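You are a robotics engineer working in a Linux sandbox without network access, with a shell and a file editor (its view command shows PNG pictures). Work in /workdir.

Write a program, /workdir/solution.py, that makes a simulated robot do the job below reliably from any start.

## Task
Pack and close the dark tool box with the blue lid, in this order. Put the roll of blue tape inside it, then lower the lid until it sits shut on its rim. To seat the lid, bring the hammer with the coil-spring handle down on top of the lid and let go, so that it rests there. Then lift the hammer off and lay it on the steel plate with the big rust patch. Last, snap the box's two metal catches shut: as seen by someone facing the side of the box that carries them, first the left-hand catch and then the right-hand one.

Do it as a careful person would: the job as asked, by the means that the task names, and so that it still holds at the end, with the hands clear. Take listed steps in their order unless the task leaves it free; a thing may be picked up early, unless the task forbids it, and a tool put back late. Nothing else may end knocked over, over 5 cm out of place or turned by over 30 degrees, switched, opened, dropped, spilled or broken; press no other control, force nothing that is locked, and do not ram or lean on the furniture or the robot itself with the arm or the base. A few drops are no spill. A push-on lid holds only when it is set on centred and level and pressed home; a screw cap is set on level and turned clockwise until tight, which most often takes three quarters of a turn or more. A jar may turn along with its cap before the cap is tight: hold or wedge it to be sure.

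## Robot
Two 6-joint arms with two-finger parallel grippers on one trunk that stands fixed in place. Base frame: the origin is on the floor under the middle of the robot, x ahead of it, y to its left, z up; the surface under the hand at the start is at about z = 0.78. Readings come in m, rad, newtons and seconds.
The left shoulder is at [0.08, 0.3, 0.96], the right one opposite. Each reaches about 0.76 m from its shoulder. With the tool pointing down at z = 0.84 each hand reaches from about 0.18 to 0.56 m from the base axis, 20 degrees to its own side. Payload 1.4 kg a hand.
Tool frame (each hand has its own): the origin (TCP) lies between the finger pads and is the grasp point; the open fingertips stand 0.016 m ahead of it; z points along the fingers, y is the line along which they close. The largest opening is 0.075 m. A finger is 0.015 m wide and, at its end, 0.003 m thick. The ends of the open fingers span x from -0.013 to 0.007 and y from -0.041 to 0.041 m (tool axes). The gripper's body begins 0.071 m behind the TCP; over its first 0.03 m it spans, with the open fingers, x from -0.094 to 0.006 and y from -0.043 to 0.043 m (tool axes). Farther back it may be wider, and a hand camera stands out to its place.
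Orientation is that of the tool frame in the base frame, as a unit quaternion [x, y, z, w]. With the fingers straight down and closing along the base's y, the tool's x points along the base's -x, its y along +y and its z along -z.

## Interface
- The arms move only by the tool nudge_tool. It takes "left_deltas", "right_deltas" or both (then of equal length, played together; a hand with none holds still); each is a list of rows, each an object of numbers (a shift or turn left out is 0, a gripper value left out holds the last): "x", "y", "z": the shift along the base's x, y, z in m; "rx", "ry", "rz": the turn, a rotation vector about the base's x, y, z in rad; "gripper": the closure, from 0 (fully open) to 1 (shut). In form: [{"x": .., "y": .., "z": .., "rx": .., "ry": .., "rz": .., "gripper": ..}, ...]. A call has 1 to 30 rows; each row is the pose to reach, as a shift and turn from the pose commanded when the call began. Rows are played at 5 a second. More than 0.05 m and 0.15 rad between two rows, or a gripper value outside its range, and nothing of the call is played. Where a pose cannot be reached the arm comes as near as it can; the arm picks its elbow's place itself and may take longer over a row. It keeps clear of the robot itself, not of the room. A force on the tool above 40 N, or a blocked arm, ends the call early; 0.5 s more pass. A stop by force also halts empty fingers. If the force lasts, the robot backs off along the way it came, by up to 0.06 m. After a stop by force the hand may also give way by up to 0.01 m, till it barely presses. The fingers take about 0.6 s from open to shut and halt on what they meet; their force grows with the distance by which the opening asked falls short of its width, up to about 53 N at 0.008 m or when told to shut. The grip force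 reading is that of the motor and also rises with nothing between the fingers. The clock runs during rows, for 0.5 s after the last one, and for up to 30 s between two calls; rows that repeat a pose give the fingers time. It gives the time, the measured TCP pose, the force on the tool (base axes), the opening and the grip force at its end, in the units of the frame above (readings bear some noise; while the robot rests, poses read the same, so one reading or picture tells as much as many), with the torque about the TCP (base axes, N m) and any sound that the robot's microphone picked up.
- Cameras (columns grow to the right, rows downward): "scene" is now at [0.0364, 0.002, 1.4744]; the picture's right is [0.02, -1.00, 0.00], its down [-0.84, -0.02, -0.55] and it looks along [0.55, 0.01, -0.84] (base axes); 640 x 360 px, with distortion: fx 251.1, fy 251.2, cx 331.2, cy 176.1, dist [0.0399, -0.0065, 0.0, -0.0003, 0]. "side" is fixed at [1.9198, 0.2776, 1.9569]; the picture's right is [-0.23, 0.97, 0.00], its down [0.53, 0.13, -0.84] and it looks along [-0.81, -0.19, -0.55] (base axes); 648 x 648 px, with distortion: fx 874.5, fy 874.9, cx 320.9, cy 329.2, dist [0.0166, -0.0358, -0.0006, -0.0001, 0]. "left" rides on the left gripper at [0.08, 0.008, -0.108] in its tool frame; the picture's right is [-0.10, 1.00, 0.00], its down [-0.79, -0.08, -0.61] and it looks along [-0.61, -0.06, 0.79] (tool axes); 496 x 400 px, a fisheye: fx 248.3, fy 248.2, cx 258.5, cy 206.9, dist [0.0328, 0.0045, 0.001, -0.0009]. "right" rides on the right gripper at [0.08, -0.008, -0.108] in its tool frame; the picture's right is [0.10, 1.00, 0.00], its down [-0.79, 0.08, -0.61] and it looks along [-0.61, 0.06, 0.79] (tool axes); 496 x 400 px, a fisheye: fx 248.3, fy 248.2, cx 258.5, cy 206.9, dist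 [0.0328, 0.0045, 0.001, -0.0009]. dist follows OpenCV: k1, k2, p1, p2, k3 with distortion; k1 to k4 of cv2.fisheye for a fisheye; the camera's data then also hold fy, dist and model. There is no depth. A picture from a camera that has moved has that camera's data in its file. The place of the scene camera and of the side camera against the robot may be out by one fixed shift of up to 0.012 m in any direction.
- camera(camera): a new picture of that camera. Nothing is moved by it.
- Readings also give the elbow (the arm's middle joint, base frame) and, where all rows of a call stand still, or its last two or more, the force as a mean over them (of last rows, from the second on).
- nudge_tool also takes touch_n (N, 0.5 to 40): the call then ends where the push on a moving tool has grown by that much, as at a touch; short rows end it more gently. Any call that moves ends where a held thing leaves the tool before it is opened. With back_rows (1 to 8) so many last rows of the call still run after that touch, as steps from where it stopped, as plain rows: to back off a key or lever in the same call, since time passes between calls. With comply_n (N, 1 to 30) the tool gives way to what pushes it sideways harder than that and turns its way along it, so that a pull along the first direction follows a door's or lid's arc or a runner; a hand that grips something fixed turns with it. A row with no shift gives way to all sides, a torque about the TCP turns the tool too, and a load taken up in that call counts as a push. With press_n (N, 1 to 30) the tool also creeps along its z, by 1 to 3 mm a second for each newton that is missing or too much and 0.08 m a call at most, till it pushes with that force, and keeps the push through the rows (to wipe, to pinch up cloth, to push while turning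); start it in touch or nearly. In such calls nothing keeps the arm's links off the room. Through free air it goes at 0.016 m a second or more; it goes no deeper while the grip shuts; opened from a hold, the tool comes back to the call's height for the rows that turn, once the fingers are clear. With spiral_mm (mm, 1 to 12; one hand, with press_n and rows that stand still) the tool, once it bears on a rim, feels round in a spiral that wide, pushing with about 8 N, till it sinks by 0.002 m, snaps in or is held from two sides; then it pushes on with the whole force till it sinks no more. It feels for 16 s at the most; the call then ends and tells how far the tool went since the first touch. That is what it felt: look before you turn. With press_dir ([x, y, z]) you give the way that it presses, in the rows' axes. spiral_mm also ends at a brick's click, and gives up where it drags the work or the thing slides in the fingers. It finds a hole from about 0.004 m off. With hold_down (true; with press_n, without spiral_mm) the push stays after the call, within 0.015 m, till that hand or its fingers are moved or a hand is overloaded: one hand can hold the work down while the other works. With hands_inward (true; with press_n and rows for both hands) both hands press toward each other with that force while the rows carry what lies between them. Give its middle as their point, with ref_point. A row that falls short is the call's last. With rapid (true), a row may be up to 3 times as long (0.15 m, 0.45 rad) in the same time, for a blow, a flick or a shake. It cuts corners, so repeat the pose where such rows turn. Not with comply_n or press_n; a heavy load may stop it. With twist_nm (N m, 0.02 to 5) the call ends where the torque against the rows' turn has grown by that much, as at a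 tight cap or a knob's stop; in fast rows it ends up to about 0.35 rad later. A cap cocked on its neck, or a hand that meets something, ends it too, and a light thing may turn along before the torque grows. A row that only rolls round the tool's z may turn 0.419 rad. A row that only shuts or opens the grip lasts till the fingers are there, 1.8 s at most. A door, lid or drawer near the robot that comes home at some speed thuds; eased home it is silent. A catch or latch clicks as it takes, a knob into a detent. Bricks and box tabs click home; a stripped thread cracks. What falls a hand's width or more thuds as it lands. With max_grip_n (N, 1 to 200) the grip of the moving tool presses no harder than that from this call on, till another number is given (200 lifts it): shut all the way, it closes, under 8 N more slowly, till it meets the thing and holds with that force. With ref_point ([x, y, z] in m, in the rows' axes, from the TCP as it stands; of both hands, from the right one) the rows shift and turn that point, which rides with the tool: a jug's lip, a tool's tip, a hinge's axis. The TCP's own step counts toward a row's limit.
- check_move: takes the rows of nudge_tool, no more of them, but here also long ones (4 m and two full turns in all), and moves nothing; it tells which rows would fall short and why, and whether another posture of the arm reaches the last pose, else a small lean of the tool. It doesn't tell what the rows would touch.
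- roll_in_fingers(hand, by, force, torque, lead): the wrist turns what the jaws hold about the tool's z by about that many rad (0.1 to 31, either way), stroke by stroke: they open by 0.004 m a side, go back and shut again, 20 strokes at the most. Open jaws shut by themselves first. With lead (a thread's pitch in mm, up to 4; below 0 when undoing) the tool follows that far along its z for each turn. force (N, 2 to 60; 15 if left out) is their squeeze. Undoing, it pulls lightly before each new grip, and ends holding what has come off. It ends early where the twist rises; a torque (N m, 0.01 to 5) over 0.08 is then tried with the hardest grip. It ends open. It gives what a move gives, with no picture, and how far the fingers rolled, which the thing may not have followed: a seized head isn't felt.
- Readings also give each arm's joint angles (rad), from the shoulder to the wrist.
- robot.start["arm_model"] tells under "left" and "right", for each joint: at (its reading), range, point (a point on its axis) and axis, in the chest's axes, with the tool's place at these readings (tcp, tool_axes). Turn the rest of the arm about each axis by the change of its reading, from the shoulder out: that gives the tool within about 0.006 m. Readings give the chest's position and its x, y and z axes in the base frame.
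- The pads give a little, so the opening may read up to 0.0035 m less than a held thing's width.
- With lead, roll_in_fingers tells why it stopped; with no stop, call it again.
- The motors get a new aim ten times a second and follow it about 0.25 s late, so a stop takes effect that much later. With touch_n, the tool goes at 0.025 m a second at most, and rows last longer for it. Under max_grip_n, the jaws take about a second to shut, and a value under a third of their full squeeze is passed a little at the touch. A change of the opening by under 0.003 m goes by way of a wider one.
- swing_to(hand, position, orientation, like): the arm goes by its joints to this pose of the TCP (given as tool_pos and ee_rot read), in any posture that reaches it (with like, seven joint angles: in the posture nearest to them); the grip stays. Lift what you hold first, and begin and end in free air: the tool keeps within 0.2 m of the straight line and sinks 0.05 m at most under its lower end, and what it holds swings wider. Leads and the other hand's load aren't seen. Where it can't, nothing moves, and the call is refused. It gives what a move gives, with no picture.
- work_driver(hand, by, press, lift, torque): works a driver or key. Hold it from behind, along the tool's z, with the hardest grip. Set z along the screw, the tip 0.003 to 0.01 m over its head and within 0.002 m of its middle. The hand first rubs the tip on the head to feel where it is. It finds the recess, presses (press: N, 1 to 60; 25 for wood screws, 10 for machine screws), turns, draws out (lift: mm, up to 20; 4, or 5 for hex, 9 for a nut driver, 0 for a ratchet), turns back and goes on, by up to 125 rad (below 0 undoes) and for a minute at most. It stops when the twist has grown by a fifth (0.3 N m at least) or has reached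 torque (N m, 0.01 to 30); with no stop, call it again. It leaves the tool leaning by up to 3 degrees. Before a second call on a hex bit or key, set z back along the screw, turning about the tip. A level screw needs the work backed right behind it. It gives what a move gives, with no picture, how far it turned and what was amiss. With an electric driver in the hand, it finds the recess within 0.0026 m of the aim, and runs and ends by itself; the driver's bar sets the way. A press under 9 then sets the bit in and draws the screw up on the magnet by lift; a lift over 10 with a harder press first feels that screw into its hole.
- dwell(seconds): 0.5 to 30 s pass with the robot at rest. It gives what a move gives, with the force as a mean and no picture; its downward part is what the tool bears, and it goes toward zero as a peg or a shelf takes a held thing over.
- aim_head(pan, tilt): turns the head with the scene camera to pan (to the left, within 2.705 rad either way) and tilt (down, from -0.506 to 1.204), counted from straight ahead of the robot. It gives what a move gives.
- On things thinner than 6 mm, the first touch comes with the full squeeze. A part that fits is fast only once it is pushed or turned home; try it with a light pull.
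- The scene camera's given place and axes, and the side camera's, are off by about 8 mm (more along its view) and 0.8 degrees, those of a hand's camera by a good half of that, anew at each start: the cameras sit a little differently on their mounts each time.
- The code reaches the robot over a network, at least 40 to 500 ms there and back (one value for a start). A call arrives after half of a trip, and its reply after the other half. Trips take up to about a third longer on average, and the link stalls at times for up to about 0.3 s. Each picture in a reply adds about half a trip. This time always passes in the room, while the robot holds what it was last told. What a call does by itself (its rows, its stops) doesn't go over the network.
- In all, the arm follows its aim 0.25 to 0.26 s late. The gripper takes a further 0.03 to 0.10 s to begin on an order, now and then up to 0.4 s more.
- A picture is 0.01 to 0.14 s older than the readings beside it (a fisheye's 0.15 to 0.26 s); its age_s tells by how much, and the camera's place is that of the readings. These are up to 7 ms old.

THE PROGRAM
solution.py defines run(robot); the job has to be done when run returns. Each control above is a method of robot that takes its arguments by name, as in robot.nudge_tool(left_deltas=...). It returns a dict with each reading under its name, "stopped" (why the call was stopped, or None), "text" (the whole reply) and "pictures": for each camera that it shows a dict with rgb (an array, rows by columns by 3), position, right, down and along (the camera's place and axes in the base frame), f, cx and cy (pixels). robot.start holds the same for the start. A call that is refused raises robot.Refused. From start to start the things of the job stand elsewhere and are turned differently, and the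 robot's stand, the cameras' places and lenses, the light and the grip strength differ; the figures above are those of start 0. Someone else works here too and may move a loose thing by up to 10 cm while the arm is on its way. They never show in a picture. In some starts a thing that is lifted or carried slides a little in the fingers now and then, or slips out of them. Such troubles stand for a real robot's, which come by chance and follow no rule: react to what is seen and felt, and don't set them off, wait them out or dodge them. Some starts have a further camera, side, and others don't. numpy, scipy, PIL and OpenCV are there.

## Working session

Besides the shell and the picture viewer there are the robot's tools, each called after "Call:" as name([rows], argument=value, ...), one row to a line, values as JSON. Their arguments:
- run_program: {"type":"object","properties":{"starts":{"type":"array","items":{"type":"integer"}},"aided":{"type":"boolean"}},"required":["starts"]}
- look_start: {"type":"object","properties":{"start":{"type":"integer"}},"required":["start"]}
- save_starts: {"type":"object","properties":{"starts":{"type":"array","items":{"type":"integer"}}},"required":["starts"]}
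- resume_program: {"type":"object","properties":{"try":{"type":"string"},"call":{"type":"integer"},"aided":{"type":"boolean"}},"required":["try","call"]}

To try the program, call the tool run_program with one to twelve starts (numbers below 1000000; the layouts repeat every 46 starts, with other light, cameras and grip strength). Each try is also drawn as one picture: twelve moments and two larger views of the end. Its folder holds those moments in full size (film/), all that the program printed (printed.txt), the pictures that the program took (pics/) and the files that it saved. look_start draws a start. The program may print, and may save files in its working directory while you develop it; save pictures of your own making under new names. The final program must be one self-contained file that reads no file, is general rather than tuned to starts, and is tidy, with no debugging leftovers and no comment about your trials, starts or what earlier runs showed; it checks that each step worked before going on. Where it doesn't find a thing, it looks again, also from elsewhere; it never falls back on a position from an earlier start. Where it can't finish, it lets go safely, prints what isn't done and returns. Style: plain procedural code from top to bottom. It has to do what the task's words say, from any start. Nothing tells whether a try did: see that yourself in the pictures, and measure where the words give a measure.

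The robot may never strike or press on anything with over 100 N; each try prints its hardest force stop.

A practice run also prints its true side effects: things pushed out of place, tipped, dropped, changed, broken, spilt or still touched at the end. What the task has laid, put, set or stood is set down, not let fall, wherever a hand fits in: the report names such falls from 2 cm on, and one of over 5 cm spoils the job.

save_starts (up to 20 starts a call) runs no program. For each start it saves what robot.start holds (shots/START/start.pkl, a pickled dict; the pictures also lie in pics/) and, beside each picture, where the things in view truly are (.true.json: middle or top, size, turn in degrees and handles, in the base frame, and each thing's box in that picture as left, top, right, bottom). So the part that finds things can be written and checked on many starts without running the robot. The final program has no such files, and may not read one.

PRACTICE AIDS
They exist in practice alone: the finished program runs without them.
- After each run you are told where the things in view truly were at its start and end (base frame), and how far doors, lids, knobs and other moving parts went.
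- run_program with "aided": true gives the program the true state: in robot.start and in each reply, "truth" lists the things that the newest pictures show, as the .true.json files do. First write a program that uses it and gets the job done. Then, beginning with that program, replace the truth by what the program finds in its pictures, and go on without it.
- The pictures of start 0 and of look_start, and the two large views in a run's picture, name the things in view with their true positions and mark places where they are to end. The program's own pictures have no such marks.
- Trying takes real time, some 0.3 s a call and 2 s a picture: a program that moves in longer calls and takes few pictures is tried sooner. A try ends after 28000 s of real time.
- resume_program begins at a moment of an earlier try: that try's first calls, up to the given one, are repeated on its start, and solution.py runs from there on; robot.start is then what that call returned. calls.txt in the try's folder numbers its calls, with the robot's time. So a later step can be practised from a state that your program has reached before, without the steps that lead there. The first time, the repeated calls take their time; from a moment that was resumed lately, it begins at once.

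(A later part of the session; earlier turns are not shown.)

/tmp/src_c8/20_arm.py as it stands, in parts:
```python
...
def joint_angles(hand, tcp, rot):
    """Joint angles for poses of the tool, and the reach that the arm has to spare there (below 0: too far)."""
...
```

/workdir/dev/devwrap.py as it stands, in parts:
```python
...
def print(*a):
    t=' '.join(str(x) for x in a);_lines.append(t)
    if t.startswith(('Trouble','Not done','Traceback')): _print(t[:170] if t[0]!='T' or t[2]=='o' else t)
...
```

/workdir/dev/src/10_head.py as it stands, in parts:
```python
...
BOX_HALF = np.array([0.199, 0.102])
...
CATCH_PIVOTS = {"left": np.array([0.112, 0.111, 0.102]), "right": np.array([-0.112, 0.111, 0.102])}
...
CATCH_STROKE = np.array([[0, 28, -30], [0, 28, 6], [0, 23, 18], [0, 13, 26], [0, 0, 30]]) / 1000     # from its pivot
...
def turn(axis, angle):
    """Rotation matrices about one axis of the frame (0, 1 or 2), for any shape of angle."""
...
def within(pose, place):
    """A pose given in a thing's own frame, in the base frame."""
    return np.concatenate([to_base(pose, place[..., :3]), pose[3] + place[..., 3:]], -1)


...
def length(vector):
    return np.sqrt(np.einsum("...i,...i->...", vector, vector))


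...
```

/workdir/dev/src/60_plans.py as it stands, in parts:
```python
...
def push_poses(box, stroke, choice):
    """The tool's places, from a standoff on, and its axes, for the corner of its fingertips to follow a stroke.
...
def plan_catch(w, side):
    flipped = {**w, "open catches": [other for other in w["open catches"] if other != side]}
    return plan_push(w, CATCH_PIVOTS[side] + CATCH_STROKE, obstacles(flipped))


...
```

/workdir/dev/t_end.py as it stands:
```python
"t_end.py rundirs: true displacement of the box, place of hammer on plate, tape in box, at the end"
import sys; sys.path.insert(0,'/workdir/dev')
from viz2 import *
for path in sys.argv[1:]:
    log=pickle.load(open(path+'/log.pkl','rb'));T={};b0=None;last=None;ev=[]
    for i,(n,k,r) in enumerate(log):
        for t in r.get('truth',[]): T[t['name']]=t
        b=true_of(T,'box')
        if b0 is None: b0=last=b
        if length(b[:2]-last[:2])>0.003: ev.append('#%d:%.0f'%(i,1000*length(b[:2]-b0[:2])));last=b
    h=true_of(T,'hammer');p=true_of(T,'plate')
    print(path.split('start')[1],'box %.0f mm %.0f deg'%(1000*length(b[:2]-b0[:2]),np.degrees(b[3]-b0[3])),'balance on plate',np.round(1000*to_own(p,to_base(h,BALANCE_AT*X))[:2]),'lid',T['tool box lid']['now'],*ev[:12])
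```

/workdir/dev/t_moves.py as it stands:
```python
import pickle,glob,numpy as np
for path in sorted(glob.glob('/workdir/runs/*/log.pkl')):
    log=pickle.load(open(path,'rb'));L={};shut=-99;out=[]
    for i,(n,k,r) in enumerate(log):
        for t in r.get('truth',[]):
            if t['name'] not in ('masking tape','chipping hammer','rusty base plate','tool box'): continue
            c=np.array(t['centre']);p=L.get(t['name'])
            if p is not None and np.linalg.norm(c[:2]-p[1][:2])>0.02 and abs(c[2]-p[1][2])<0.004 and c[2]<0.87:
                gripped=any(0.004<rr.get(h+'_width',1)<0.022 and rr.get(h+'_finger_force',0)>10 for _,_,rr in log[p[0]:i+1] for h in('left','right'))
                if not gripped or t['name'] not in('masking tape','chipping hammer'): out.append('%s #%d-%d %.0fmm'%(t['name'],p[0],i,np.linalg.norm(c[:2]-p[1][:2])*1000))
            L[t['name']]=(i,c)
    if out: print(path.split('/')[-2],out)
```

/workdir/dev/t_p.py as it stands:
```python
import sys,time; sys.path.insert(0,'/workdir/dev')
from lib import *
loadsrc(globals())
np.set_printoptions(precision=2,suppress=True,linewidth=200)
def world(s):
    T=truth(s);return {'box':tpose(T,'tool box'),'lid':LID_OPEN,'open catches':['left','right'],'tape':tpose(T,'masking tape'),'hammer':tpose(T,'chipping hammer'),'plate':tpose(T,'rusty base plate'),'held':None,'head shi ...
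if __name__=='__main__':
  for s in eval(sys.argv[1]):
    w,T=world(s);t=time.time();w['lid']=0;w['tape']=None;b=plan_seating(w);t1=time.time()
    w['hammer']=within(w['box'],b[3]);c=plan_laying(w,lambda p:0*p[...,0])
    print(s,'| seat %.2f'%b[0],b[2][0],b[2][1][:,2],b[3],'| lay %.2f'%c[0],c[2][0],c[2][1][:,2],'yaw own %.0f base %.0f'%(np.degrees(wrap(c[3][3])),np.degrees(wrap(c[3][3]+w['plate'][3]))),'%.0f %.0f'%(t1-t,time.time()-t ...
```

Call:
run_program(starts=[42,44,45,90,259,186], aided=true)

```text
start 42: the program ran to its end; ended at 320 s after 148 calls; force stops 0; side effects: none; picture: runs/018_start42/film.png
truly, at the start (base frame, m): masking tape middle [0.312, 0.1, 0.792], turned 90.0 degrees; tool box middle [0.519, -0.07, 0.841], turned 180.0 degrees; tool box lid middle [0.519, -0.245, 0.998], turned to 105.0 degrees (shut 0.0, open 105.0); chipping hammer middle [0.471, 0.211, 0.794], turned 84.0 degrees; rusty base plate middle [0.447, -0.34, 0.784], turned -31.0 degrees; left tool box catch middle [0.631, 0.06, 0.879], turned to 90.0 degrees (shut 0.0, open 90.0); right tool box catch middle [0.407, 0.06, 0.879], turned to 90.0 degrees (shut 0.0, open 90.0); fine grinding disc middle [0.548, 0.47, 0.789], turned 120.0 degrees; tube offcut middle [0.56, -0.57, 0.792], turned 110.0 degrees; small bolt middle [0.424, 0.55, 0.784], turned 90.0 degrees; small bolt middle [0.464, 0.55, 0.784], turned 90.0 degrees; tube offcut middle [0.645, -0.55, 0.792], turned -170.0 degrees; tube offcut middle [0.6, -0.635, 0.792], turned 150.0 degrees; fibre sanding disc middle [0.568, 0.631, 0.782], turned 120.0 degrees; wire brush middle [0.7, 0.5, 0.8], turned 90.0 degrees; fibre sanding disc middle [0.559, 0.641, 0.784], turned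 160.0 degrees
truly, at the end (base frame, m): masking tape middle [0.496, -0.091, 0.796], turned 32.0 degrees; tool box middle [0.518, -0.071, 0.841], turned 180.0 degrees; tool box lid middle [0.518, -0.069, 0.947], turned to -0.0 degrees (shut 0.0, open 105.0); chipping hammer middle [0.475, -0.356, 0.8], turned 154.0 degrees; rusty base plate middle [0.447, -0.34, 0.784], turned -32.0 degrees; left tool box catch middle [0.63, 0.043, 0.901], turned to 0.0 degrees (shut 0.0, open 90.0); right tool box catch middle [0.406, 0.043, 0.901], turned to 0.1 degrees (shut 0.0, open 90.0); socket switch middle [0.324, 0.695, 0.834], turned to 10.0 degrees (shut -10.0, open 10.0); small bolt middle [0.424, 0.55, 0.784], turned 90.0 degrees; small bolt middle [0.464, 0.55, 0.784], turned 90.0 degrees; vice jaw middle [0.248, -0.81, 0.85], slid to -0.0 (shut 0.0, open 0.08); vice screw bar middle [0.173, -0.81, 0.826], turned to -0.0 degrees (shut 0.0, open 200.0); fine grinding disc middle [0.548, 0.47, 0.789], turned 120.0 degrees; tube offcut middle [0.56, -0.57, 0.792], turned 110.0 degrees; fibre sanding disc middle [0.559, 0.641, 0.784], turned 160.0 degrees; fibre sanding disc middle [0.568, 0.631, 0.782], turned 120.0 degrees
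truly, parts that move: tool box lid turns from 0 (shut) to 105 (open) degrees: 105 at the start, -0 to 105 on the way, -0 at the end; left tool box catch turns from 0 (shut) to 90 (open) degrees: 90 at the start, -0 to 90 on the way, 0 at the end; right tool box catch turns from 0 (shut) to 90 (open) degrees: 90 at the start, 0.1 to 90 on the way, 0.1 at the end; vice jaw slides from 0 (shut) to 80 (open) mm: -0 at the start, -0 to -0 on the way, -0 at the end; vice screw bar turns from 0 (shut) to 200 (open) degrees: -0 at the start, -0 to -0 on the way, -0 at the end; socket switch turns from -10 (shut) to 10 (open) degrees: 10 at the start, 10 to 10 on the way, 10 at the end

start 44: the program ran to its end; ended at 381 s after 177 calls; force stops 0; side effects: none; picture: runs/018_start44/film.png
truly, at the start (base frame, m): masking tape middle [0.342, 0.1, 0.792], turned 90.0 degrees; tool box middle [0.549, -0.07, 0.841], turned 180.0 degrees; tool box lid middle [0.549, -0.245, 0.998], turned to 105.0 degrees (shut 0.0, open 105.0); chipping hammer middle [0.577, 0.201, 0.794], turned -137.0 degrees; rusty base plate middle [0.518, -0.288, 0.784], turned 33.0 degrees; left tool box catch middle [0.661, 0.06, 0.879], turned to 90.0 degrees (shut 0.0, open 90.0); right tool box catch middle [0.437, 0.06, 0.879], turned to 90.0 degrees (shut 0.0, open 90.0); small bolt middle [0.474, 0.55, 0.784], turned 90.0 degrees; fine grinding disc middle [0.598, 0.47, 0.789], turned 120.0 degrees; small bolt middle [0.514, 0.55, 0.784], turned 90.0 degrees; tube offcut middle [0.61, -0.57, 0.792], turned 110.0 degrees; tube offcut middle [0.695, -0.55, 0.792], turned -170.0 degrees; socket switch middle [0.374, 0.695, 0.834], turned to 10.0 degrees (shut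 -10.0, open 10.0); fibre sanding disc middle [0.618, 0.631, 0.782], turned 120.0 degrees; fibre sanding disc middle [0.609, 0.641, 0.784], turned 160.0 degrees; vice jaw middle [0.298, -0.81, 0.85], slid to -0.0 (shut 0.0, open 0.08)
truly, at the end (base frame, m): masking tape middle [0.528, -0.084, 0.796], turned 55.0 degrees; tool box middle [0.549, -0.07, 0.841], turned -180.0 degrees; tool box lid middle [0.549, -0.068, 0.947], turned to -0.0 degrees (shut 0.0, open 105.0); chipping hammer middle [0.549, -0.279, 0.801], turned -159.0 degrees; rusty base plate middle [0.518, -0.288, 0.784], turned 33.0 degrees; left tool box catch middle [0.661, 0.044, 0.901], turned to 0.0 degrees (shut 0.0, open 90.0); right tool box catch middle [0.437, 0.044, 0.901], turned to 0.0 degrees (shut 0.0, open 90.0); socket switch middle [0.374, 0.695, 0.834], turned to 10.0 degrees (shut -10.0, open 10.0); small bolt middle [0.474, 0.55, 0.784], turned 90.0 degrees; vice jaw middle [0.298, -0.81, 0.85], slid to -0.0 (shut 0.0, open 0.08); grinder plug middle [0.375, 0.78, 0.842], turned 90.0 degrees; vice screw bar middle [0.223, -0.81, 0.826], turned to -0.0 degrees (shut 0.0, open 200.0); small bolt middle [0.514, 0.55, 0.784], turned 90.0 degrees; fine grinding disc middle [0.598, 0.47, 0.789], turned 120.0 degrees
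truly, parts that move: tool box lid turns from 0 (shut) to 105 (open) degrees: 105 at the start, -0 to 105 on the way, -0 at the end; left tool box catch turns from 0 (shut) to 90 (open) degrees: 90 at the start, -0 to 90 on the way, 0 at the end; right tool box catch turns from 0 (shut) to 90 (open) degrees: 90 at the start, -0 to 90 on the way, 0 at the end; socket switch turns from -10 (shut) to 10 (open) degrees: 10 at the start, 10 to 10 on the way, 10 at the end; vice jaw slides from 0 (shut) to 80 (open) mm: -0 at the start, -0 to -0 on the way, -0 at the end; vice screw bar turns from 0 (shut) to 200 (open) degrees: -0 at the start, -0 to -0 on the way, -0 at the end; spindle lock button slides from 0 (shut) to 4 (open) mm: -0 at the start, -0 to -0 on the way, -0 at the end
Trouble, trying to snap the left catch: the left catch hasn't taken

start 45: the program ran to its end; ended at 314 s after 146 calls; force stops 0; side effects: none; picture: runs/018_start45/film.png
truly, at the start (base frame, m): masking tape middle [0.313, 0.232, 0.792], turned 90.0 degrees; tool box middle [0.52, 0.063, 0.841], turned 180.0 degrees; tool box lid middle [0.52, -0.112, 0.998], turned to 105.0 degrees (shut 0.0, open 105.0); chipping hammer middle [0.47, 0.359, 0.794], turned -180.0 degrees; rusty base plate middle [0.4, -0.358, 0.784], turned 173.0 degrees; left tool box catch middle [0.632, 0.193, 0.879], turned to 90.0 degrees (shut 0.0, open 90.0); right tool box catch middle [0.408, 0.193, 0.879], turned to 90.0 degrees (shut 0.0, open 90.0); fine grinding disc middle [0.498, 0.52, 0.789], turned 120.0 degrees; tube offcut middle [0.51, -0.52, 0.792], turned 110.0 degrees; tube offcut middle [0.595, -0.5, 0.792], turned -170.0 degrees; small bolt middle [0.414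, 0.6, 0.784], turned 90.0 degrees; small bolt middle [0.374, 0.6, 0.784], turned 90.0 degrees; tube offcut middle [0.55, -0.585, 0.792], turned 150.0 degrees; wire brush middle [0.65, 0.55, 0.8], turned 90.0 degrees; fibre sanding disc middle [0.518, 0.681, 0.782], turned 120.0 degrees; fibre sanding disc middle [0.509, 0.691, 0.784], turned 160.0 degrees
truly, at the end (base frame, m): masking tape middle [0.466, 0.048, 0.796], turned 4.0 degrees; tool box middle [0.522, 0.064, 0.842], turned -180.0 degrees; tool box lid middle [0.522, 0.066, 0.947], turned to -0.0 degrees (shut 0.0, open 105.0); chipping hammer middle [0.415, -0.364, 0.8], turned 172.0 degrees; rusty base plate middle [0.4, -0.358, 0.784], turned 173.0 degrees; left tool box catch middle [0.634, 0.179, 0.901], turned to 0.0 degrees (shut 0.0, open 90.0); right tool box catch middle [0.41, 0.178, 0.901], turned to 0.0 degrees (shut 0.0, open 90.0); small bolt middle [0.374, 0.6, 0.784], turned 90.0 degrees; vice jaw middle [0.198, -0.76, 0.85], slid to -0.0 (shut 0.0, open 0.08); socket switch middle [0.274, 0.745, 0.834], turned to 10.0 degrees (shut -10.0, open 10.0); small bolt middle [0.414, 0.6, 0.784], turned 90.0 degrees; vice screw bar middle [0.123, -0.76, 0.826], turned to -0.0 degrees (shut 0.0, open 200.0); fine grinding disc middle [0.498, 0.52, 0.789], turned 120.0 degrees; tube offcut middle [0.51, -0.52, 0.792], turned 110.0 degrees; tube offcut middle [0.55, -0.585, 0.792], turned 150.0 degrees; fibre sanding disc middle [0.509, 0.691, 0.784], turned 160.0 degrees
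truly, parts that move: tool box lid turns from 0 (shut) to 105 (open) degrees: 105 at the start, -0 to 105 on the way, -0 at the end; left tool box catch turns from 0 (shut) to 90 (open) degrees: 90 at the start, -0 to 90 on the way, 0 at the end; right tool box catch turns from 0 (shut) to 90 (open) degrees: 90 at the start, -0 to 90 on the way, 0 at the end; socket switch turns from -10 (shut) to 10 (open) degrees: 10 at the start, 10 to 10 on the way, 10 at the end; vice jaw slides from 0 (shut) to 80 (open) mm: -0 at the start, -0 to -0 on the way, -0 at the end; vice screw bar turns from 0 (shut) to 200 (open) degrees: -0 at the start, -0 to -0 on the way, -0 at the end; spindle lock button slides from 0 (shut) to 4 (open) mm: -0 at the start, -0 to -0 on the way, -0 at the end; grinder switch slides from 0 (shut) to 10 (open) mm: -0 at the start, -0 to -0 on the way, -0 at the end

start 90: the program ran to its end; ended at 340 s after 151 calls; force stops 0; side effects: none; picture: runs/018_start90/film.png
truly, at the start (base frame, m): masking tape middle [0.342, 0.1, 0.792], turned 90.0 degrees; tool box middle [0.549, -0.07, 0.841], turned 180.0 degrees; tool box lid middle [0.549, -0.245, 0.998], turned to 105.0 degrees (shut 0.0, open 105.0); chipping hammer middle [0.577, 0.201, 0.794], turned -137.0 degrees; rusty base plate middle [0.518, -0.288, 0.784], turned 33.0 degrees; left tool box catch middle [0.661, 0.06, 0.879], turned to 90.0 degrees (shut 0.0, open 90.0); right tool box catch middle [0.437, 0.06, 0.879], turned to 90.0 degrees (shut 0.0, open 90.0); small bolt middle [0.474, 0.55, 0.784], turned 90.0 degrees; fine grinding disc middle [0.598, 0.47, 0.789], turned 120.0 degrees; small bolt middle [0.514, 0.55, 0.784], turned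 90.0 degrees; tube offcut middle [0.61, -0.57, 0.792], turned 110.0 degrees; tube offcut middle [0.695, -0.55, 0.792], turned -170.0 degrees; tube offcut middle [0.65, -0.635, 0.792], turned 150.0 degrees; fibre sanding disc middle [0.618, 0.631, 0.782], turned 120.0 degrees; fibre sanding disc middle [0.609, 0.641, 0.784], turned 160.0 degrees; vice jaw middle [0.298, -0.81, 0.85], slid to -0.0 (shut 0.0, open 0.08)
truly, at the end (base frame, m): masking tape middle [0.523, -0.084, 0.796], turned 37.0 degrees; tool box middle [0.548, -0.071, 0.841], turned 180.0 degrees; tool box lid middle [0.548, -0.069, 0.947], turned to -0.0 degrees (shut 0.0, open 105.0); chipping hammer middle [0.549, -0.275, 0.8], turned -161.0 degrees; rusty base plate middle [0.518, -0.288, 0.784], turned 33.0 degrees; left tool box catch middle [0.66, 0.042, 0.901], turned to 0.0 degrees (shut 0.0, open 90.0); right tool box catch middle [0.436, 0.043, 0.901], turned to 0.0 degrees (shut 0.0, open 90.0); small bolt middle [0.474, 0.55, 0.784], turned 90.0 degrees; vice jaw middle [0.298, -0.81, 0.85], slid to -0.0 (shut 0.0, open 0.08); vice screw bar middle [0.223, -0.81, 0.826], turned to -0.0 degrees (shut 0.0, open 200.0); small bolt middle [0.514, 0.55, 0.784], turned 90.0 degrees; fine grinding disc middle [0.598, 0.47, 0.789], turned 120.0 degrees
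truly, parts that move: tool box lid turns from 0 (shut) to 105 (open) degrees: 105 at the start, -0 to 105 on the way, -0 at the end; left tool box catch turns from 0 (shut) to 90 (open) degrees: 90 at the start, -0 to 90 on the way, 0 at the end; right tool box catch turns from 0 (shut) to 90 (open) degrees: 90 at the start, -0 to 90 on the way, 0 at the end; vice jaw slides from 0 (shut) to 80 (open) mm: -0 at the start, -0 to -0 on the way, -0 at the end; vice screw bar turns from 0 (shut) to 200 (open) degrees: -0 at the start, -0 to -0 on the way, -0 at the end; socket switch turns from -10 (shut) to 10 (open) degrees: 10 at the start, 10 to 10 on the way, 10 at the end; spindle lock button slides from 0 (shut) to 4 (open) mm: -0 at the start, -0 to -0 on the way, -0 at the end

start 259: the program ran to its end; ended at 521 s after 248 calls; force stops 0; side effects: none; picture: runs/018_start259/film.png
truly, at the start (base frame, m): masking tape middle [0.308, 0.072, 0.792], turned -47.0 degrees; tool box middle [0.654, 0.052, 0.841], turned 160.0 degrees; tool box lid middle [0.593, -0.112, 0.998], turned to 105.0 degrees (shut 0.0, open 105.0); chipping hammer middle [0.455, 0.354, 0.794], turned -20.0 degrees; rusty base plate middle [0.453, -0.232, 0.784], turned -103.0 degrees; left tool box catch middle [0.804, 0.134, 0.879], turned to 90.0 degrees (shut 0.0, open 90.0); right tool box catch middle [0.594, 0.212, 0.879], turned to 90.0 degrees (shut 0.0, open 90.0); tube offcut middle [0.51, -0.47, 0.792], turned 110.0 degrees; tube offcut middle [0.595, -0.45, 0.792], turned -170.0 degrees; tube offcut middle [0.55, -0.535, 0.792], turned 150.0 degrees; fine grinding disc middle [0.498, 0.57, 0.789], turned 120.0 degrees; small bolt middle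 [0.374, 0.65, 0.784], turned 90.0 degrees; small bolt middle [0.414, 0.65, 0.784], turned 90.0 degrees; offcut tin middle [0.55, -0.67, 0.835], turned 90.0 degrees; coarse grinding disc middle [0.807, 0.333, 0.797], turned -171.0 degrees; wire brush middle [0.65, 0.6, 0.8], turned 90.0 degrees
truly, at the end (base frame, m): masking tape middle [0.645, 0.019, 0.796], turned 16.0 degrees; tool box middle [0.652, 0.019, 0.841], turned 167.0 degrees; tool box lid middle [0.653, 0.021, 0.947], turned to -0.0 degrees (shut 0.0, open 105.0); chipping hammer middle [0.466, -0.22, 0.801], turned -125.0 degrees; rusty base plate middle [0.453, -0.232, 0.784], turned -103.0 degrees; left tool box catch middle [0.787, 0.105, 0.901], turned to 0.0 degrees (shut 0.0, open 90.0); right tool box catch middle [0.569, 0.155, 0.901], turned to 0.0 degrees (shut 0.0, open 90.0); vice jaw middle [0.198, -0.71, 0.85], slid to -0.0 (shut 0.0, open 0.08); vice screw bar middle [0.123, -0.71, 0.826], turned to -0.0 degrees (shut 0.0, open 200.0); small bolt middle [0.374, 0.65, 0.784], turned 90.0 degrees; socket switch middle [0.274, 0.795, 0.834], turned to 10.0 degrees (shut -10.0, open 10.0); small bolt middle [0.414, 0.65, 0.784], turned 90.0 degrees; tube offcut middle [0.51, -0.47, 0.792], turned 110.0 degrees; fine grinding disc middle [0.498, 0.57, 0.789], turned 120.0 degrees; tube offcut middle [0.55, -0.535, 0.792], turned 150.0 degrees; offcut tin middle [0.55, -0.67, 0.835], turned 90.0 degrees
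truly, parts that move: tool box lid turns from 0 (shut) to 105 (open) degrees: 105 at the start, -0 to 105 on the way, -0 at the end; left tool box catch turns from 0 (shut) to 90 (open) degrees: 90 at the start, 0 to 90 on the way, 0 at the end; right tool box catch turns from 0 (shut) to 90 (open) degrees: 90 at the start, -0 to 90 on the way, 0 at the end; socket switch turns from -10 (shut) to 10 (open) degrees: 10 at the start, 10 to 10 on the way, 10 at the end; vice jaw slides from 0 (shut) to 80 (open) mm: -0 at the start, -0 to -0 on the way, -0 at the end; vice screw bar turns from 0 (shut) to 200 (open) degrees: -0 at the start, -0 to -0 on the way, -0 at the end; spindle lock button slides from 0 (shut) to 4 (open) mm: -0 at the start, -0 to -0 on the way, -0 at the end; grinder switch slides from 0 (shut) to 10 (open) mm: -0 at the start, -0 to -0 on the way, -0 at the end
Trouble, trying to put the tape in the box: the tape isn't where it was
Trouble, trying to snap the left catch: the left catch hasn't taken
Trouble, trying to snap the left catch: the left catch hasn't taken

start 186: the program ran to its end; ended at 480 s after 194 calls; force stops 0; side effects: none; picture: runs/018_start186/film.png
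truly, at the start (base frame, m): masking tape middle [0.344, 0.015, 0.792], turned -102.0 degrees; tool box middle [0.643, -0.091, 0.841], turned 168.0 degrees; tool box lid middle [0.605, -0.261, 0.998], turned to 105.0 degrees (shut 0.0, open 105.0); chipping hammer middle [0.457, 0.253, 0.794], turned -19.0 degrees; rusty base plate middle [0.513, -0.391, 0.784], turned -152.0 degrees; left tool box catch middle [0.78, 0.011, 0.879], turned to 90.0 degrees (shut 0.0, open 90.0); right tool box catch middle [0.562, 0.06, 0.879], turned to 90.0 degrees (shut 0.0, open 90.0); fine grinding disc middle [0.498, 0.47, 0.789], turned 120.0 degrees; small bolt middle [0.414, 0.55, 0.784], turned 90.0 degrees; small bolt middle [0.374, 0.55, 0.784], turned 90.0 degrees; tube offcut middle [0.51, -0.57, 0.792], turned 110.0 degrees; wire brush middle [0.65, 0.5, 0.8], turned 90.0 degrees; fibre sanding disc middle [0.518, 0.631, 0.782], turned 120.0 degrees; fibre sanding disc middle [0.509, 0.641, 0.784], turned 160.0 degrees; tube offcut middle [0.595, -0.55, 0.792], turned -170.0 degrees; flat file middle [0.73, 0.508, 0.789], turned 90.0 degrees
truly, at the end (base frame, m): masking tape middle [0.674, -0.136, 0.796], turned 171.0 degrees; tool box middle [0.647, -0.132, 0.841], turned 178.0 degrees; tool box lid middle [0.647, -0.13, 0.947], turned to -0.0 degrees (shut 0.0, open 105.0); chipping hammer middle [0.548, -0.376, 0.801], turned -157.0 degrees; rusty base plate middle [0.513, -0.391, 0.784], turned -152.0 degrees; left tool box catch middle [0.763, -0.022, 0.901], turned to 0.0 degrees (shut 0.0, open 90.0); right tool box catch middle [0.539, -0.015, 0.901], turned to 0.0 degrees (shut 0.0, open 90.0); socket switch middle [0.274, 0.695, 0.834], turned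 to 10.0 degrees (shut -10.0, open 10.0); small bolt middle [0.374, 0.55, 0.784], turned 90.0 degrees; small bolt middle [0.414, 0.55, 0.784], turned 90.0 degrees; vice jaw middle [0.198, -0.81, 0.85], slid to -0.0 (shut 0.0, open 0.08); vice screw bar middle [0.123, -0.81, 0.826], turned to -0.0 degrees (shut 0.0, open 200.0); fine grinding disc middle [0.498, 0.47, 0.789], turned 120.0 degrees; tube offcut middle [0.51, -0.57, 0.792], turned 110.0 degrees; fibre sanding disc middle [0.509, 0.641, 0.784], turned 160.0 degrees; fibre sanding disc middle [0.518, 0.631, 0.782], turned 120.0 degrees
truly, parts that move: tool box lid turns from 0 (shut) to 105 (open) degrees: 105 at the start, -0 to 105 on the way, -0 at the end; left tool box catch turns from 0 (shut) to 90 (open) degrees: 90 at the start, -0 to 90 on the way, 0 at the end; right tool box catch turns from 0 (shut) to 90 (open) degrees: 90 at the start, -0 to 90 on the way, 0 at the end; socket switch turns from -10 (shut) to 10 (open) degrees: 10 at the start, 10 to 10 on the way, 10 at the end; vice jaw slides from 0 (shut) to 80 (open) mm: -0 at the start, -0 to -0 on the way, -0 at the end; vice screw bar turns from 0 (shut) to 200 (open) degrees: -0 at the start, -0 to -0 on the way, -0 at the end; spindle lock button slides from 0 (shut) to 4 (open) mm: -0 at the start, -0 to -0 on the way, -0 at the end; grinder switch slides from 0 (shut) to 10 (open) mm: -0 at the start, -0 to -0 on the way, -0 at the end
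```

```bash
cd /workdir; python dev/t_end.py runs/018_*; for s in 44 90; do grep "find hammer" runs/018_start$s/dev.txt | head -2; done; for s in 44 259 186; do echo == $s; sed -n '/Done: lay/,$p' runs/018_start$s/dev.txt | grep -v "plan_catch" | cut -c1-130; done; grep -B3 "tape isn't" runs/018_start259/dev.txt;  python dev/t_moves.py | grep 018_ | cut -c1-150; cat dev/t_flap.py
```

```text
186 box 41 mm 10 deg balance on plate [-2.  0.] lid -0.0 #147:4 #148:10 #149:18 #150:26 #151:34 #152:40
259 box 33 mm 7 deg balance on plate [19. -4.] lid -0.0 #50:4 #54:6 #55:1 #56:5 #160:4 #161:13 #162:23 #163:28 #164:32
42 box 1 mm 0 deg balance on plate [-4. -2.] lid -0.0
44 box 0 mm 0 deg balance on plate [-4. -2.] lid -0.0
45 box 2 mm 0 deg balance on plate [20.  3.] lid -0.0
90 box 1 mm 0 deg balance on plate [-2.  3.] lid -0.0
   #59 t135 find hammer [0.72, 0.46, 0.72, 0.46, 0.87, 0.46] err [-28 -19   0  -3] 
   #87 t198 find hammer [0.65, 0.9, 0.89] err [-12   3   0   1] 
   #57 t136 find hammer [0.75, 0.52, 0.75, 0.5, 0.75, 0.52] err [-17  -9   0  -3] 
   #84 t198 find hammer [0.73, 1.0, 1.0] err [-11   2   0  -2] 
== 44
Done: lay the hammer on the plate
   #120 t263 find_box [0.82] err [-5  1  0  1] lid 0.00
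   #121 t280 shut left 0.0
   #123 t287 sight left box [0.9] err [0 6 5 0] lid 0.00
   #138 t308 push calls 18 heard  end True stroke y 0.139
Trouble, trying to snap the left catch: the left catch hasn't taken
   #140 t315 find_box [0.8] err [-5  1  0  1] lid 0.00
   #141 t317 shut left 0.0
   #143 t324 sight left box [0.75] err [1 5 4 0] lid 0.00
   #157  click
   #158 t345 push calls 18 heard click end False stroke y 0.133
Done: snap the left catch
   #159 t345 find_box [0.8, 0.17, 0.1, 0.14, 0.17] err [-5  1  0  1] lid 0.00
   #160 t350 shut left 0.0
   #162 t357 sight left box [0.83] err [-13  -1   5   0] lid 0.00
   #175  click
   #176 t377 push calls 17 heard click end False stroke y 0.139
Done: snap the right catch
Done: draw the hands clear
== 259
Done: lay the hammer on the plate
   #149 t344 find_box [0.93] err [ 2 -2  0  0] lid 0.00
   #150 t360 shut left 0.0001
   #152 t364 sight left box [0.69] err [11 -3  8 -1] lid 0.00
   #166 t384 push calls 17 heard  end True stroke y 0.104
   #168 t387 find_box [0.9] err [-1 -2  0  0] lid 0.00
   #169 t390 shut left 0.0001
   #171 t395 sight left box [0.86] err [ 12   1 -10  -1] lid 0.00
   #177  row 2 (row 2: the arm is stretched; short by 0.006 m and 0.035 rad)
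   #178  row 3 (row 3: the arm is stretched; short by 0.005 m and 0.017 rad)
   #179  row 2 (row 2: the arm is stretched; short by 0.005 m and 0.0 rad)
   #181  row 1 (row 1: the arm is stretched; short by 0.004 m and 0.017 rad)
   #182  row 2 (row 2: the arm is stretched; short by 0.005 m and 0.017 rad)
   #183  row 2 (row 2: the arm is stretched; short by 0.004 m and 0.017 rad)
   #185 t414 push calls 17 heard  end False stroke y 0.139
Trouble, trying to snap the left catch: the left catch hasn't taken
   #187 t420 find_box [0.9] err [-1 -1  0  0] lid 0.00
   #188 t422 shut left 0.0001
   #190 t428 sight left box [0.73] err [ 12  -1 -14  -1] lid 0.00
   #195  row 4 (row 4: the arm is stretched; short by 0.004 m and 0.0 rad)
   #196  row 3 (row 3: the arm is stretched; short by 0.006 m and 0.017 rad)
   #197  row 2 (row 2: the arm is stretched; short by 0.006 m and 0.017 rad)
   #198  row 3 (row 3: the arm is stretched; short by 0.008 m and 0.017 rad)
   #199  row 2 (row 2: the arm is stretched; short by 0.006 m and 0.017 rad)
   #200  row 2 (row 2: the arm is stretched; short by 0.007 m and 0.0 rad)
   #201  row 2 (row 2: the arm is stretched; short by 0.004 m and 0.017 rad)
   #202  row 3 (row 3: the arm is stretched; short by 0.006 m and 0.017 rad)
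   #204 t447 push calls 17 heard  end False stroke y 0.146
Trouble, trying to snap the left catch: the left catch hasn't taken
   #206 t453 find_box [0.9] err [-1 -1  0  0] lid 0.00
   #207 t455 shut left 0.0001
   #209 t460 sight left box [0.74] err [ 11  -2 -13  -1] lid 0.00
   #215  row 2 (row 2: the arm is stretched; short by 0.005 m and 0.017 rad)
   #216  row 2 (row 2: the arm is stretched; short by 0.006 m and 0.017 rad)
   #217  row 2 (row 2: the arm is stretched; short by 0.005 m and 0.0 rad)
   #218  row 2 (row 2: the arm is stretched; short by 0.006 m and 0.017 rad)
   #219  row 3 (row 3: the arm is stretched; short by 0.006 m and 0.017 rad)
   #220  row 3 (row 3: the arm is stretched; short by 0.006 m and 0.0 rad)
   #221  row 3 (row 3: the arm is stretched; short by 0.005 m and 0.0 rad)
   #222  row 2 (row 2: the arm is stretched; short by 0.005 m and 0.017 rad)
   #225  row 2 (row 2: the arm is stretched; short by 0.009 m and 0.017 rad)
   #227  row 4 (row 4: the arm is stretched; short by 0.008 m and 0.017 rad) click
   #229 t487 push calls 23 heard click end False stroke y 0.153
Done: snap the left catch
   #230 t487 find_box [0.91] err [-2 -1  0  0] lid 0.00
   #231 t489 shut left 0.0001
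   #233 t496 sight left box [0.72] err [ 9 -2  0  0] lid 0.00
   #246  click
   #247 t517 push calls 17 heard click end False stroke y 0.139
Done: snap the right catch
Done: draw the hands clear
== 186
Done: lay the hammer on the plate
   #137 t350 find_box [0.92] err [14  7  0  0] lid 0.00
   #138 t367 shut left 0.0
   #140 t375 sight left box [0.93] err [  1 -10   2   1] lid 0.00
   #153 t397 push calls 16 heard  end True stroke y 0.104
   #155 t405 find_box [0.85] err [13  9  0  0] lid 0.00
   #156 t408 shut left 0.0
   #158 t413 sight left box [0.88, 0.87] err [ -2 -10   5  -1] lid 0.00
   #172  click
   #173 t439 push calls 18 heard click end False stroke y 0.139
Done: snap the left catch
   #174 t439 find_box [0.85] err [12 10  0  1] lid 0.00
   #175 t442 shut left 0.0
   #177 t449 sight left box [0.88] err [11 -9  2  0] lid 0.00
   #191  click
   #193 t476 push calls 19 heard click end False stroke y 0.139
Done: snap the right catch
Done: draw the hands clear
   plan_tape 3s 0.61 left hold [-0.045  0.014  0.017] [-0.183 -0.573 -0.799] place [-0.017  0.006  0.004  1.191]
   #12 t29 sight left tape [1.0] err [-2 10 -8  0] 
   #14 t31 sight left tape 0.008 [0.13, 0.14] FAILED 
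Trouble, trying to put the tape in the box: the tape isn't where it was
018_start259 ['masking tape #12-13 71mm']
"t_flap.py run from to: fingertip corner (true box frame, from the pivot), force, flap and lid angles"
import sys; sys.path.insert(0,'/workdir/dev')
from viz2 import *
log=pickle.load(open('/workdir/runs/'+sys.argv[1]+'/log.pkl','rb'));a,b=int(sys.argv[2]),int(sys.argv[3]);side=sys.argv[4] if len(sys.argv)>4 else 'left';T={}
for i,(n,k,r) in enumerate(log):
    for t in r.get('truth',[]): T[t['name']]=t
    if a<=i<=b and 'left_deltas' in k:
        box=true_of(T,'box');tcp,R=tool_pose({'reading':r},'left');t=to_own(box,tcp+R@[-0.003,0,0.016])-CATCH_PIVOTS[side];t[1]-=0.01*abs(R[:,0]@turn(2,box[3])[:,1])
        d=k['left_deltas'][-1];c=T[side+' tool box catch'];l=T['tool box lid']
        print(i,'d',np.round([d.get(x,0)*1000 for x in 'xyz']).astype(int),'tip',np.round(t*1000).astype(int),'F',r['left_contact_force'],'flap',c['now'],'box',np.round(box[:2]*1000),'%.1f'%np.degrees(box[3]),'lid',l['now'],r.get('heard',''))
```

```bash
cd /workdir; grep plan_catch runs/018_start259/dev.txt | cut -c1-80; python dev/t_flap.py 018_start259 176 184 | cut -c1-130; echo; python dev/t_flap.py 018_start259 214 228 | cut -c1-130; echo; python dev/t_flap.py 018_start44 126 137 | cut -c1-130; echo;  python dev/t_flap.py 018_start44 148 157 | cut -c1-130
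```

```text
   plan_catch 0s 4.29 [-0.012 -0.282  0.137  0.477]
   plan_catch 0s 2.72 [-0.012 -0.331  0.232  0.383]
   plan_catch 0s 1.47 [-0.012 -0.717  0.087  1.01 ]
   plan_catch 0s 0.69 [-0.012 -0.811  0.125  1.216]
   plan_catch 0s 0.94 [-0.012 -0.758  0.088  1.009]
   plan_catch 0s 0.96 [-0.012 -0.757  0.089  1.011]
   plan_catch 0s 0.97 [-0.012 -0.761  0.096  1.027]
   plan_catch 0s 0.14 [-0.    -1.039  0.35  -1.571]
176 d [ 7 -5 18] tip [-1 37 -2] F [-0.8, 0.6, 5.6] flap 46.6 box [652.  20.] -13.0 lid -0.0 
177 d [  1 -11   7] tip [ -2  36 -14] F [-3.0, 0.7, 3.4] flap 46.6 box [652.  20.] -13.0 lid -0.0 
178 d [ 3 -8 12] tip [ -3  33 -20] F [-2.5, 0.4, 1.8] flap 46.6 box [652.  20.] -13.0 lid -0.0 
179 d [ 5 -5 12] tip [-2 32 -7] F [-2.4, 0.7, 2.7] flap 46.6 box [652.  20.] -13.0 lid -0.0 
180 d [ 3 -7 11] tip [ -6  24 -35] F [0.7, -0.2, -3.7] flap 46.6 box [652.  20.] -13.0 lid -0.0 
181 d [10  3  8] tip [ -5  25 -31] F [-1.1, -0.1, -4.2] flap 37.8 box [652.  20.] -13.0 lid -0.0 
182 d [9 3 5] tip [ -5  24 -34] F [1.3, -0.4, -4.1] flap 37.8 box [652.  20.] -13.0 lid -0.0 
183 d [9 3 7] tip [ -5  24 -34] F [-0.6, 0.6, -2.1] flap 37.8 box [652.  20.] -13.0 lid -0.0 
184 d [-20  67   0] tip [-36  82   3] F [-13.5, -1.8, 2.6] flap 26.5 box [652.  20.] -13.0 lid -0.0 

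214 d [ 6 -4 17] tip [ -6  55 -18] F [-2.9, 1.2, 3.7] flap 26.5 box [652.  20.] -13.0 lid -0.0 
215 d [  5 -15   8] tip [-4 51 -9] F [-5.7, 0.1, 4.5] flap 26.5 box [652.  20.] -13.0 lid -0.0 
216 d [  4 -12   5] tip [ -6  50 -30] F [-0.8, -1.2, 0.0] flap 26.5 box [652.  20.] -13.0 lid -0.0 
217 d [  7 -11   7] tip [-11  47 -54] F [2.5, 0.8, -4.7] flap 26.5 box [652.  20.] -13.0 lid -0.0 
218 d [ 9 -5 12] tip [-3 48 -4] F [-0.6, 0.8, 1.1] flap 26.5 box [652.  20.] -13.0 lid -0.0 
219 d [  3 -11   6] tip [ -4  41 -13] F [-4.7, 1.1, 2.9] flap 26.5 box [652.  20.] -13.0 lid -0.0 
220 d [ 6 -5 15] tip [-2 40  4] F [-3.0, 0.7, 3.2] flap 26.5 box [652.  20.] -13.0 lid -0.0 
221 d [  2 -11   6] tip [ -5  32 -13] F [-3.0, 0.9, 1.3] flap 26.5 box [652.  20.] -13.0 lid -0.0 
222 d [9 6 8] tip [-2 33  3] F [-1.8, 1.0, 1.8] flap 26.5 box [652.  20.] -13.0 lid -0.0 
223 d [ 3 -9 11] tip [ 1 27 15] F [-2.7, 1.7, 2.8] flap 26.5 box [652.  20.] -13.0 lid -0.0 
224 d [ -2 -13   2] tip [ -4  12 -26] F [0.5, -0.4, -4.8] flap 22.7 box [652.  20.] -13.0 lid -0.0 
225 d [13 27  3] tip [ 2 14  8] F [0.6, 0.3, -0.4] flap 17.4 box [652.  20.] -13.0 lid -0.0 
226 d [ 0 -1  9] tip [ -2  14 -10] F [-2.1, 0.2, -0.5] flap 10.4 box [652.  20.] -13.0 lid -0.0 
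227 d [ 7  9 23] tip [ 5 17 47] F [-2.9, 0.5, 2.7] flap 0.1 box [652.  20.] -13.0 lid -0.0 click
228 d [-21  67   0] tip [-33  76  15] F [7.6, -0.2, -3.1] flap 0.1 box [652.  20.] -13.0 lid -0.0 

126 d [  3 -13  -2] tip [ -7  68 -24] F [-1.1, 1.8, 0.6] flap 90.0 box [549. -70.] 0.0 lid -0.0 
127 d [  2 -12  -1] tip [ -6  56 -25] F [-5.6, 0.8, 2.2] flap 90.0 box [549. -70.] 0.0 lid -0.0 
128 d [  4 -12   0] tip [ -4  44 -28] F [-5.7, 1.9, 2.0] flap 90.0 box [549. -70.] 0.0 lid -0.0 
129 d [  4 -11   4] tip [  1  34 -24] F [-5.9, 0.6, 1.6] flap 90.0 box [549. -70.] 0.0 lid -0.0 
130 d [ 0 -1 13] tip [  2  33 -19] F [2.6, -0.5, -0.7] flap 90.0 box [549. -70.] 0.0 lid -0.0 
131 d [-2  0 13] tip [  2  33 -10] F [5.1, -0.5, -1.8] flap 90.0 box [549. -70.] 0.0 lid -0.0 
132 d [-1  1 11] tip [ 1 33 -5] F [5.3, -0.4, -2.6] flap 85.5 box [549. -70.] 0.0 lid -0.0 
133 d [ 0  0 12] tip [ 0 34 10] F [2.2, 0.1, -2.1] flap 71.2 box [549. -70.] 0.0 lid -0.0 
134 d [ 1 -4  9] tip [ 1 32 19] F [11.5, 1.1, -2.8] flap 62.7 box [549. -70.] 0.0 lid -0.0 
135 d [  0 -10   9] tip [-2 23 25] F [3.2, 1.4, -2.8] flap 48.1 box [549. -70.] 0.0 lid -0.0 
136 d [  2 -11   8] tip [ 0 12 32] F [-0.7, 0.1, -2.6] flap 30.8 box [549. -70.] 0.0 lid -0.0 
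137 d [ 1 -7  3] tip [ 1  5 36] F [-7.6, 1.7, -1.1] flap 13.4 box [549. -70.] 0.0 lid -0.0 

148 d [  2 -13   1] tip [ -2  36 -26] F [-7.7, 1.5, 2.0] flap 12.6 box [549. -70.] 0.0 lid -0.0 
149 d [  3 -10   2] tip [  2  27 -24] F [-5.3, 1.7, 1.5] flap 12.6 box [549. -70.] 0.0 lid -0.0 
150 d [ 0 -1 12] tip [  1  26 -24] F [2.7, 1.2, -2.6] flap 12.6 box [549. -70.] 0.0 lid -0.0 
151 d [ 1  1 11] tip [  2  27 -20] F [-3.9, -0.2, -1.6] flap 12.6 box [549. -70.] 0.0 lid -0.0 
152 d [ 0  0 13] tip [ 4 27 -1] F [-4.4, 0.0, 0.5] flap 12.6 box [549. -70.] 0.0 lid -0.0 
153 d [-2 -1 14] tip [ 0 25  6] F [0.1, -0.5, -2.2] flap 12.6 box [549. -70.] 0.0 lid -0.0 
154 d [ 2 -2 12] tip [ 1 24 19] F [0.0, 0.8, -2.1] flap 12.6 box [549. -70.] 0.0 lid -0.0 
155 d [ 0 -8  7] tip [ 2 15 27] F [3.5, 0.8, -2.4] flap 12.6 box [549. -70.] 0.0 lid -0.0 
156 d [ -1 -11   5] tip [ 3  4 35] F [7.8, 1.4, -1.4] flap 11.9 box [549. -70.] 0.0 lid -0.0 
157 d [-1 -6 -1] tip [ 0 -1 34] F [-4.2, 0.6, -1.0] flap -0.0 box [549. -70.] 0.0 lid -0.0 click
```

```bash
cd /workdir; cat > /tmp/t.py <<'E'
import sys; sys.path.insert(0,'/workdir/dev')
from t_p import *
rank=[]
for s in range(46):
    w,T=world(s);w['lid']=0;w['tape']=w['hammer']=None
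    c,v=plan_catch(w,'left');tcps,rot=push_poses(w['box'],CATCH_PIVOTS['left']+CATCH_STROKE,c)
    rank.append((round(v,2),s,round(joint_angles('left',tcps[1:],rot)[1].min()*1000),round(c[1],2)))
print(sorted(rank,reverse=True)[:12])
for s in [r[1] for r in sorted(rank,reverse=True)[:3]]:
    w,T=world(s);w['lid']=0;w['tape']=w['hammer']=None;print(s,w['box'])
    for dx in (0,0.012,0.025,0.04):
        row=[]
        for a in np.radians([0,4,7,10]):
            far=BOX_HALF[0]*X;b=within(w['box'],np.r_[far-turn(2,a)@far-dx*X,a]);c,v=plan_catch({**w,'box':b},'left')
            tcps,rot=push_poses(b,CATCH_PIVOTS['left']+CATCH_STROKE,c)
            row.append('%2.0f°: d%2.0f c%.2f h%.2f sp%2.0f'%(np.degrees(a),length(b[:2]-w['box'][:2])*1000,v,c[1],joint_angles('left',tcps[1:],rot)[1].min()*1000))
        print('  dx %2.0f'%(dx*1000),' | '.join(row))
E
python /tmp/t.py
```

```text
[(np.float64(3.03), 29, 12, np.float64(-0.3)), (np.float64(1.35), 2, 8, np.float64(-0.74)), (np.float64(0.48), 43, 8, np.float64(-0.81)), (np.float64(0.32), 31, 20, np.float64(-0.9)), (np.float64(0.29), 30, 22, np.float64(-0.96)), (np.float64(0.2), 13, 38, np.float64(-1.02)), (np.float64(0.18), 19, 32, np.float64(-1.12)), (np.float64(0.18), 17, 39, np.float64(-1.06)), (np.float64(0.17), 5, 47, np.float64(-1.1)), (np.float64(0.16), 36, 32, np.float64(-1.2)), (np.float64(0.16), 7, 57, np.float64(-1.1)), (np.float64(0.15), 40, 31, np.float64(-1.23))]
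29 [ 0.65  0.05  0.78 -0.36]
  dx  0  0°: d 0 c3.03 h-0.30 sp12 |  4°: d14 c1.66 h-0.72 sp 6 |  7°: d24 c0.76 h-0.81 sp11 | 10°: d35 c0.43 h-0.82 sp12
  dx 12  0°: d12 c2.20 h-0.26 sp10 |  4°: d18 c0.96 h-0.76 sp11 |  7°: d26 c0.48 h-0.81 sp12 | 10°: d36 c0.36 h-0.86 sp18
  dx 25  0°: d25 c1.46 h-0.45 sp10 |  4°: d28 c0.56 h-0.81 sp12 |  7°: d34 c0.38 h-0.84 sp18 | 10°: d41 c0.30 h-0.91 sp23
  dx 40  0°: d40 c0.81 h-0.79 sp12 |  4°: d42 c0.39 h-0.83 sp17 |  7°: d46 c0.31 h-0.91 sp22 | 10°: d51 c0.25 h-0.95 sp32
2 [ 0.64 -0.09  0.78 -0.22]
  dx  0  0°: d 0 c1.38 h-0.77 sp 6 |  4°: d14 c0.57 h-0.81 sp12 |  7°: d24 c0.41 h-0.88 sp10 | 10°: d35 c0.33 h-0.97 sp14
  dx 12  0°: d12 c0.65 h-0.81 sp12 |  4°: d18 c0.40 h-0.87 sp13 |  7°: d26 c0.32 h-0.96 sp17 | 10°: d36 c0.26 h-1.00 sp22
  dx 25  0°: d25 c0.43 h-0.84 sp12 |  4°: d28 c0.31 h-0.96 sp18 |  7°: d34 c0.26 h-0.99 sp26 | 10°: d41 c0.22 h-1.02 sp30
  dx 40  0°: d40 c0.33 h-0.91 sp19 |  4°: d42 c0.25 h-0.99 sp29 |  7°: d46 c0.21 h-1.01 sp34 | 10°: d51 c0.19 h-1.04 sp39
43 [ 0.67 -0.12  0.78  0.  ]
  dx  0  0°: d 0 c0.48 h-0.81 sp 8 |  4°: d14 c0.34 h-0.98 sp 8 |  7°: d24 c0.29 h-1.02 sp12 | 10°: d35 c0.25 h-1.04 sp15
  dx 12  0°: d12 c0.35 h-0.97 sp11 |  4°: d18 c0.27 h-1.01 sp16 |  7°: d26 c0.23 h-1.03 sp20 | 10°: d36 c0.21 h-1.06 sp22
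  dx 25  0°: d25 c0.27 h-0.99 sp19 |  4°: d28 c0.22 h-1.03 sp24 |  7°: d34 c0.20 h-1.06 sp27 | 10°: d41 c0.18 h-1.13 sp28
  dx 40  0°: d40 c0.22 h-1.02 sp28 |  4°: d42 c0.19 h-1.07 sp32 |  7°: d46 c0.17 h-1.14 sp33 | 10°: d51 c0.16 h-1.20 sp34
```

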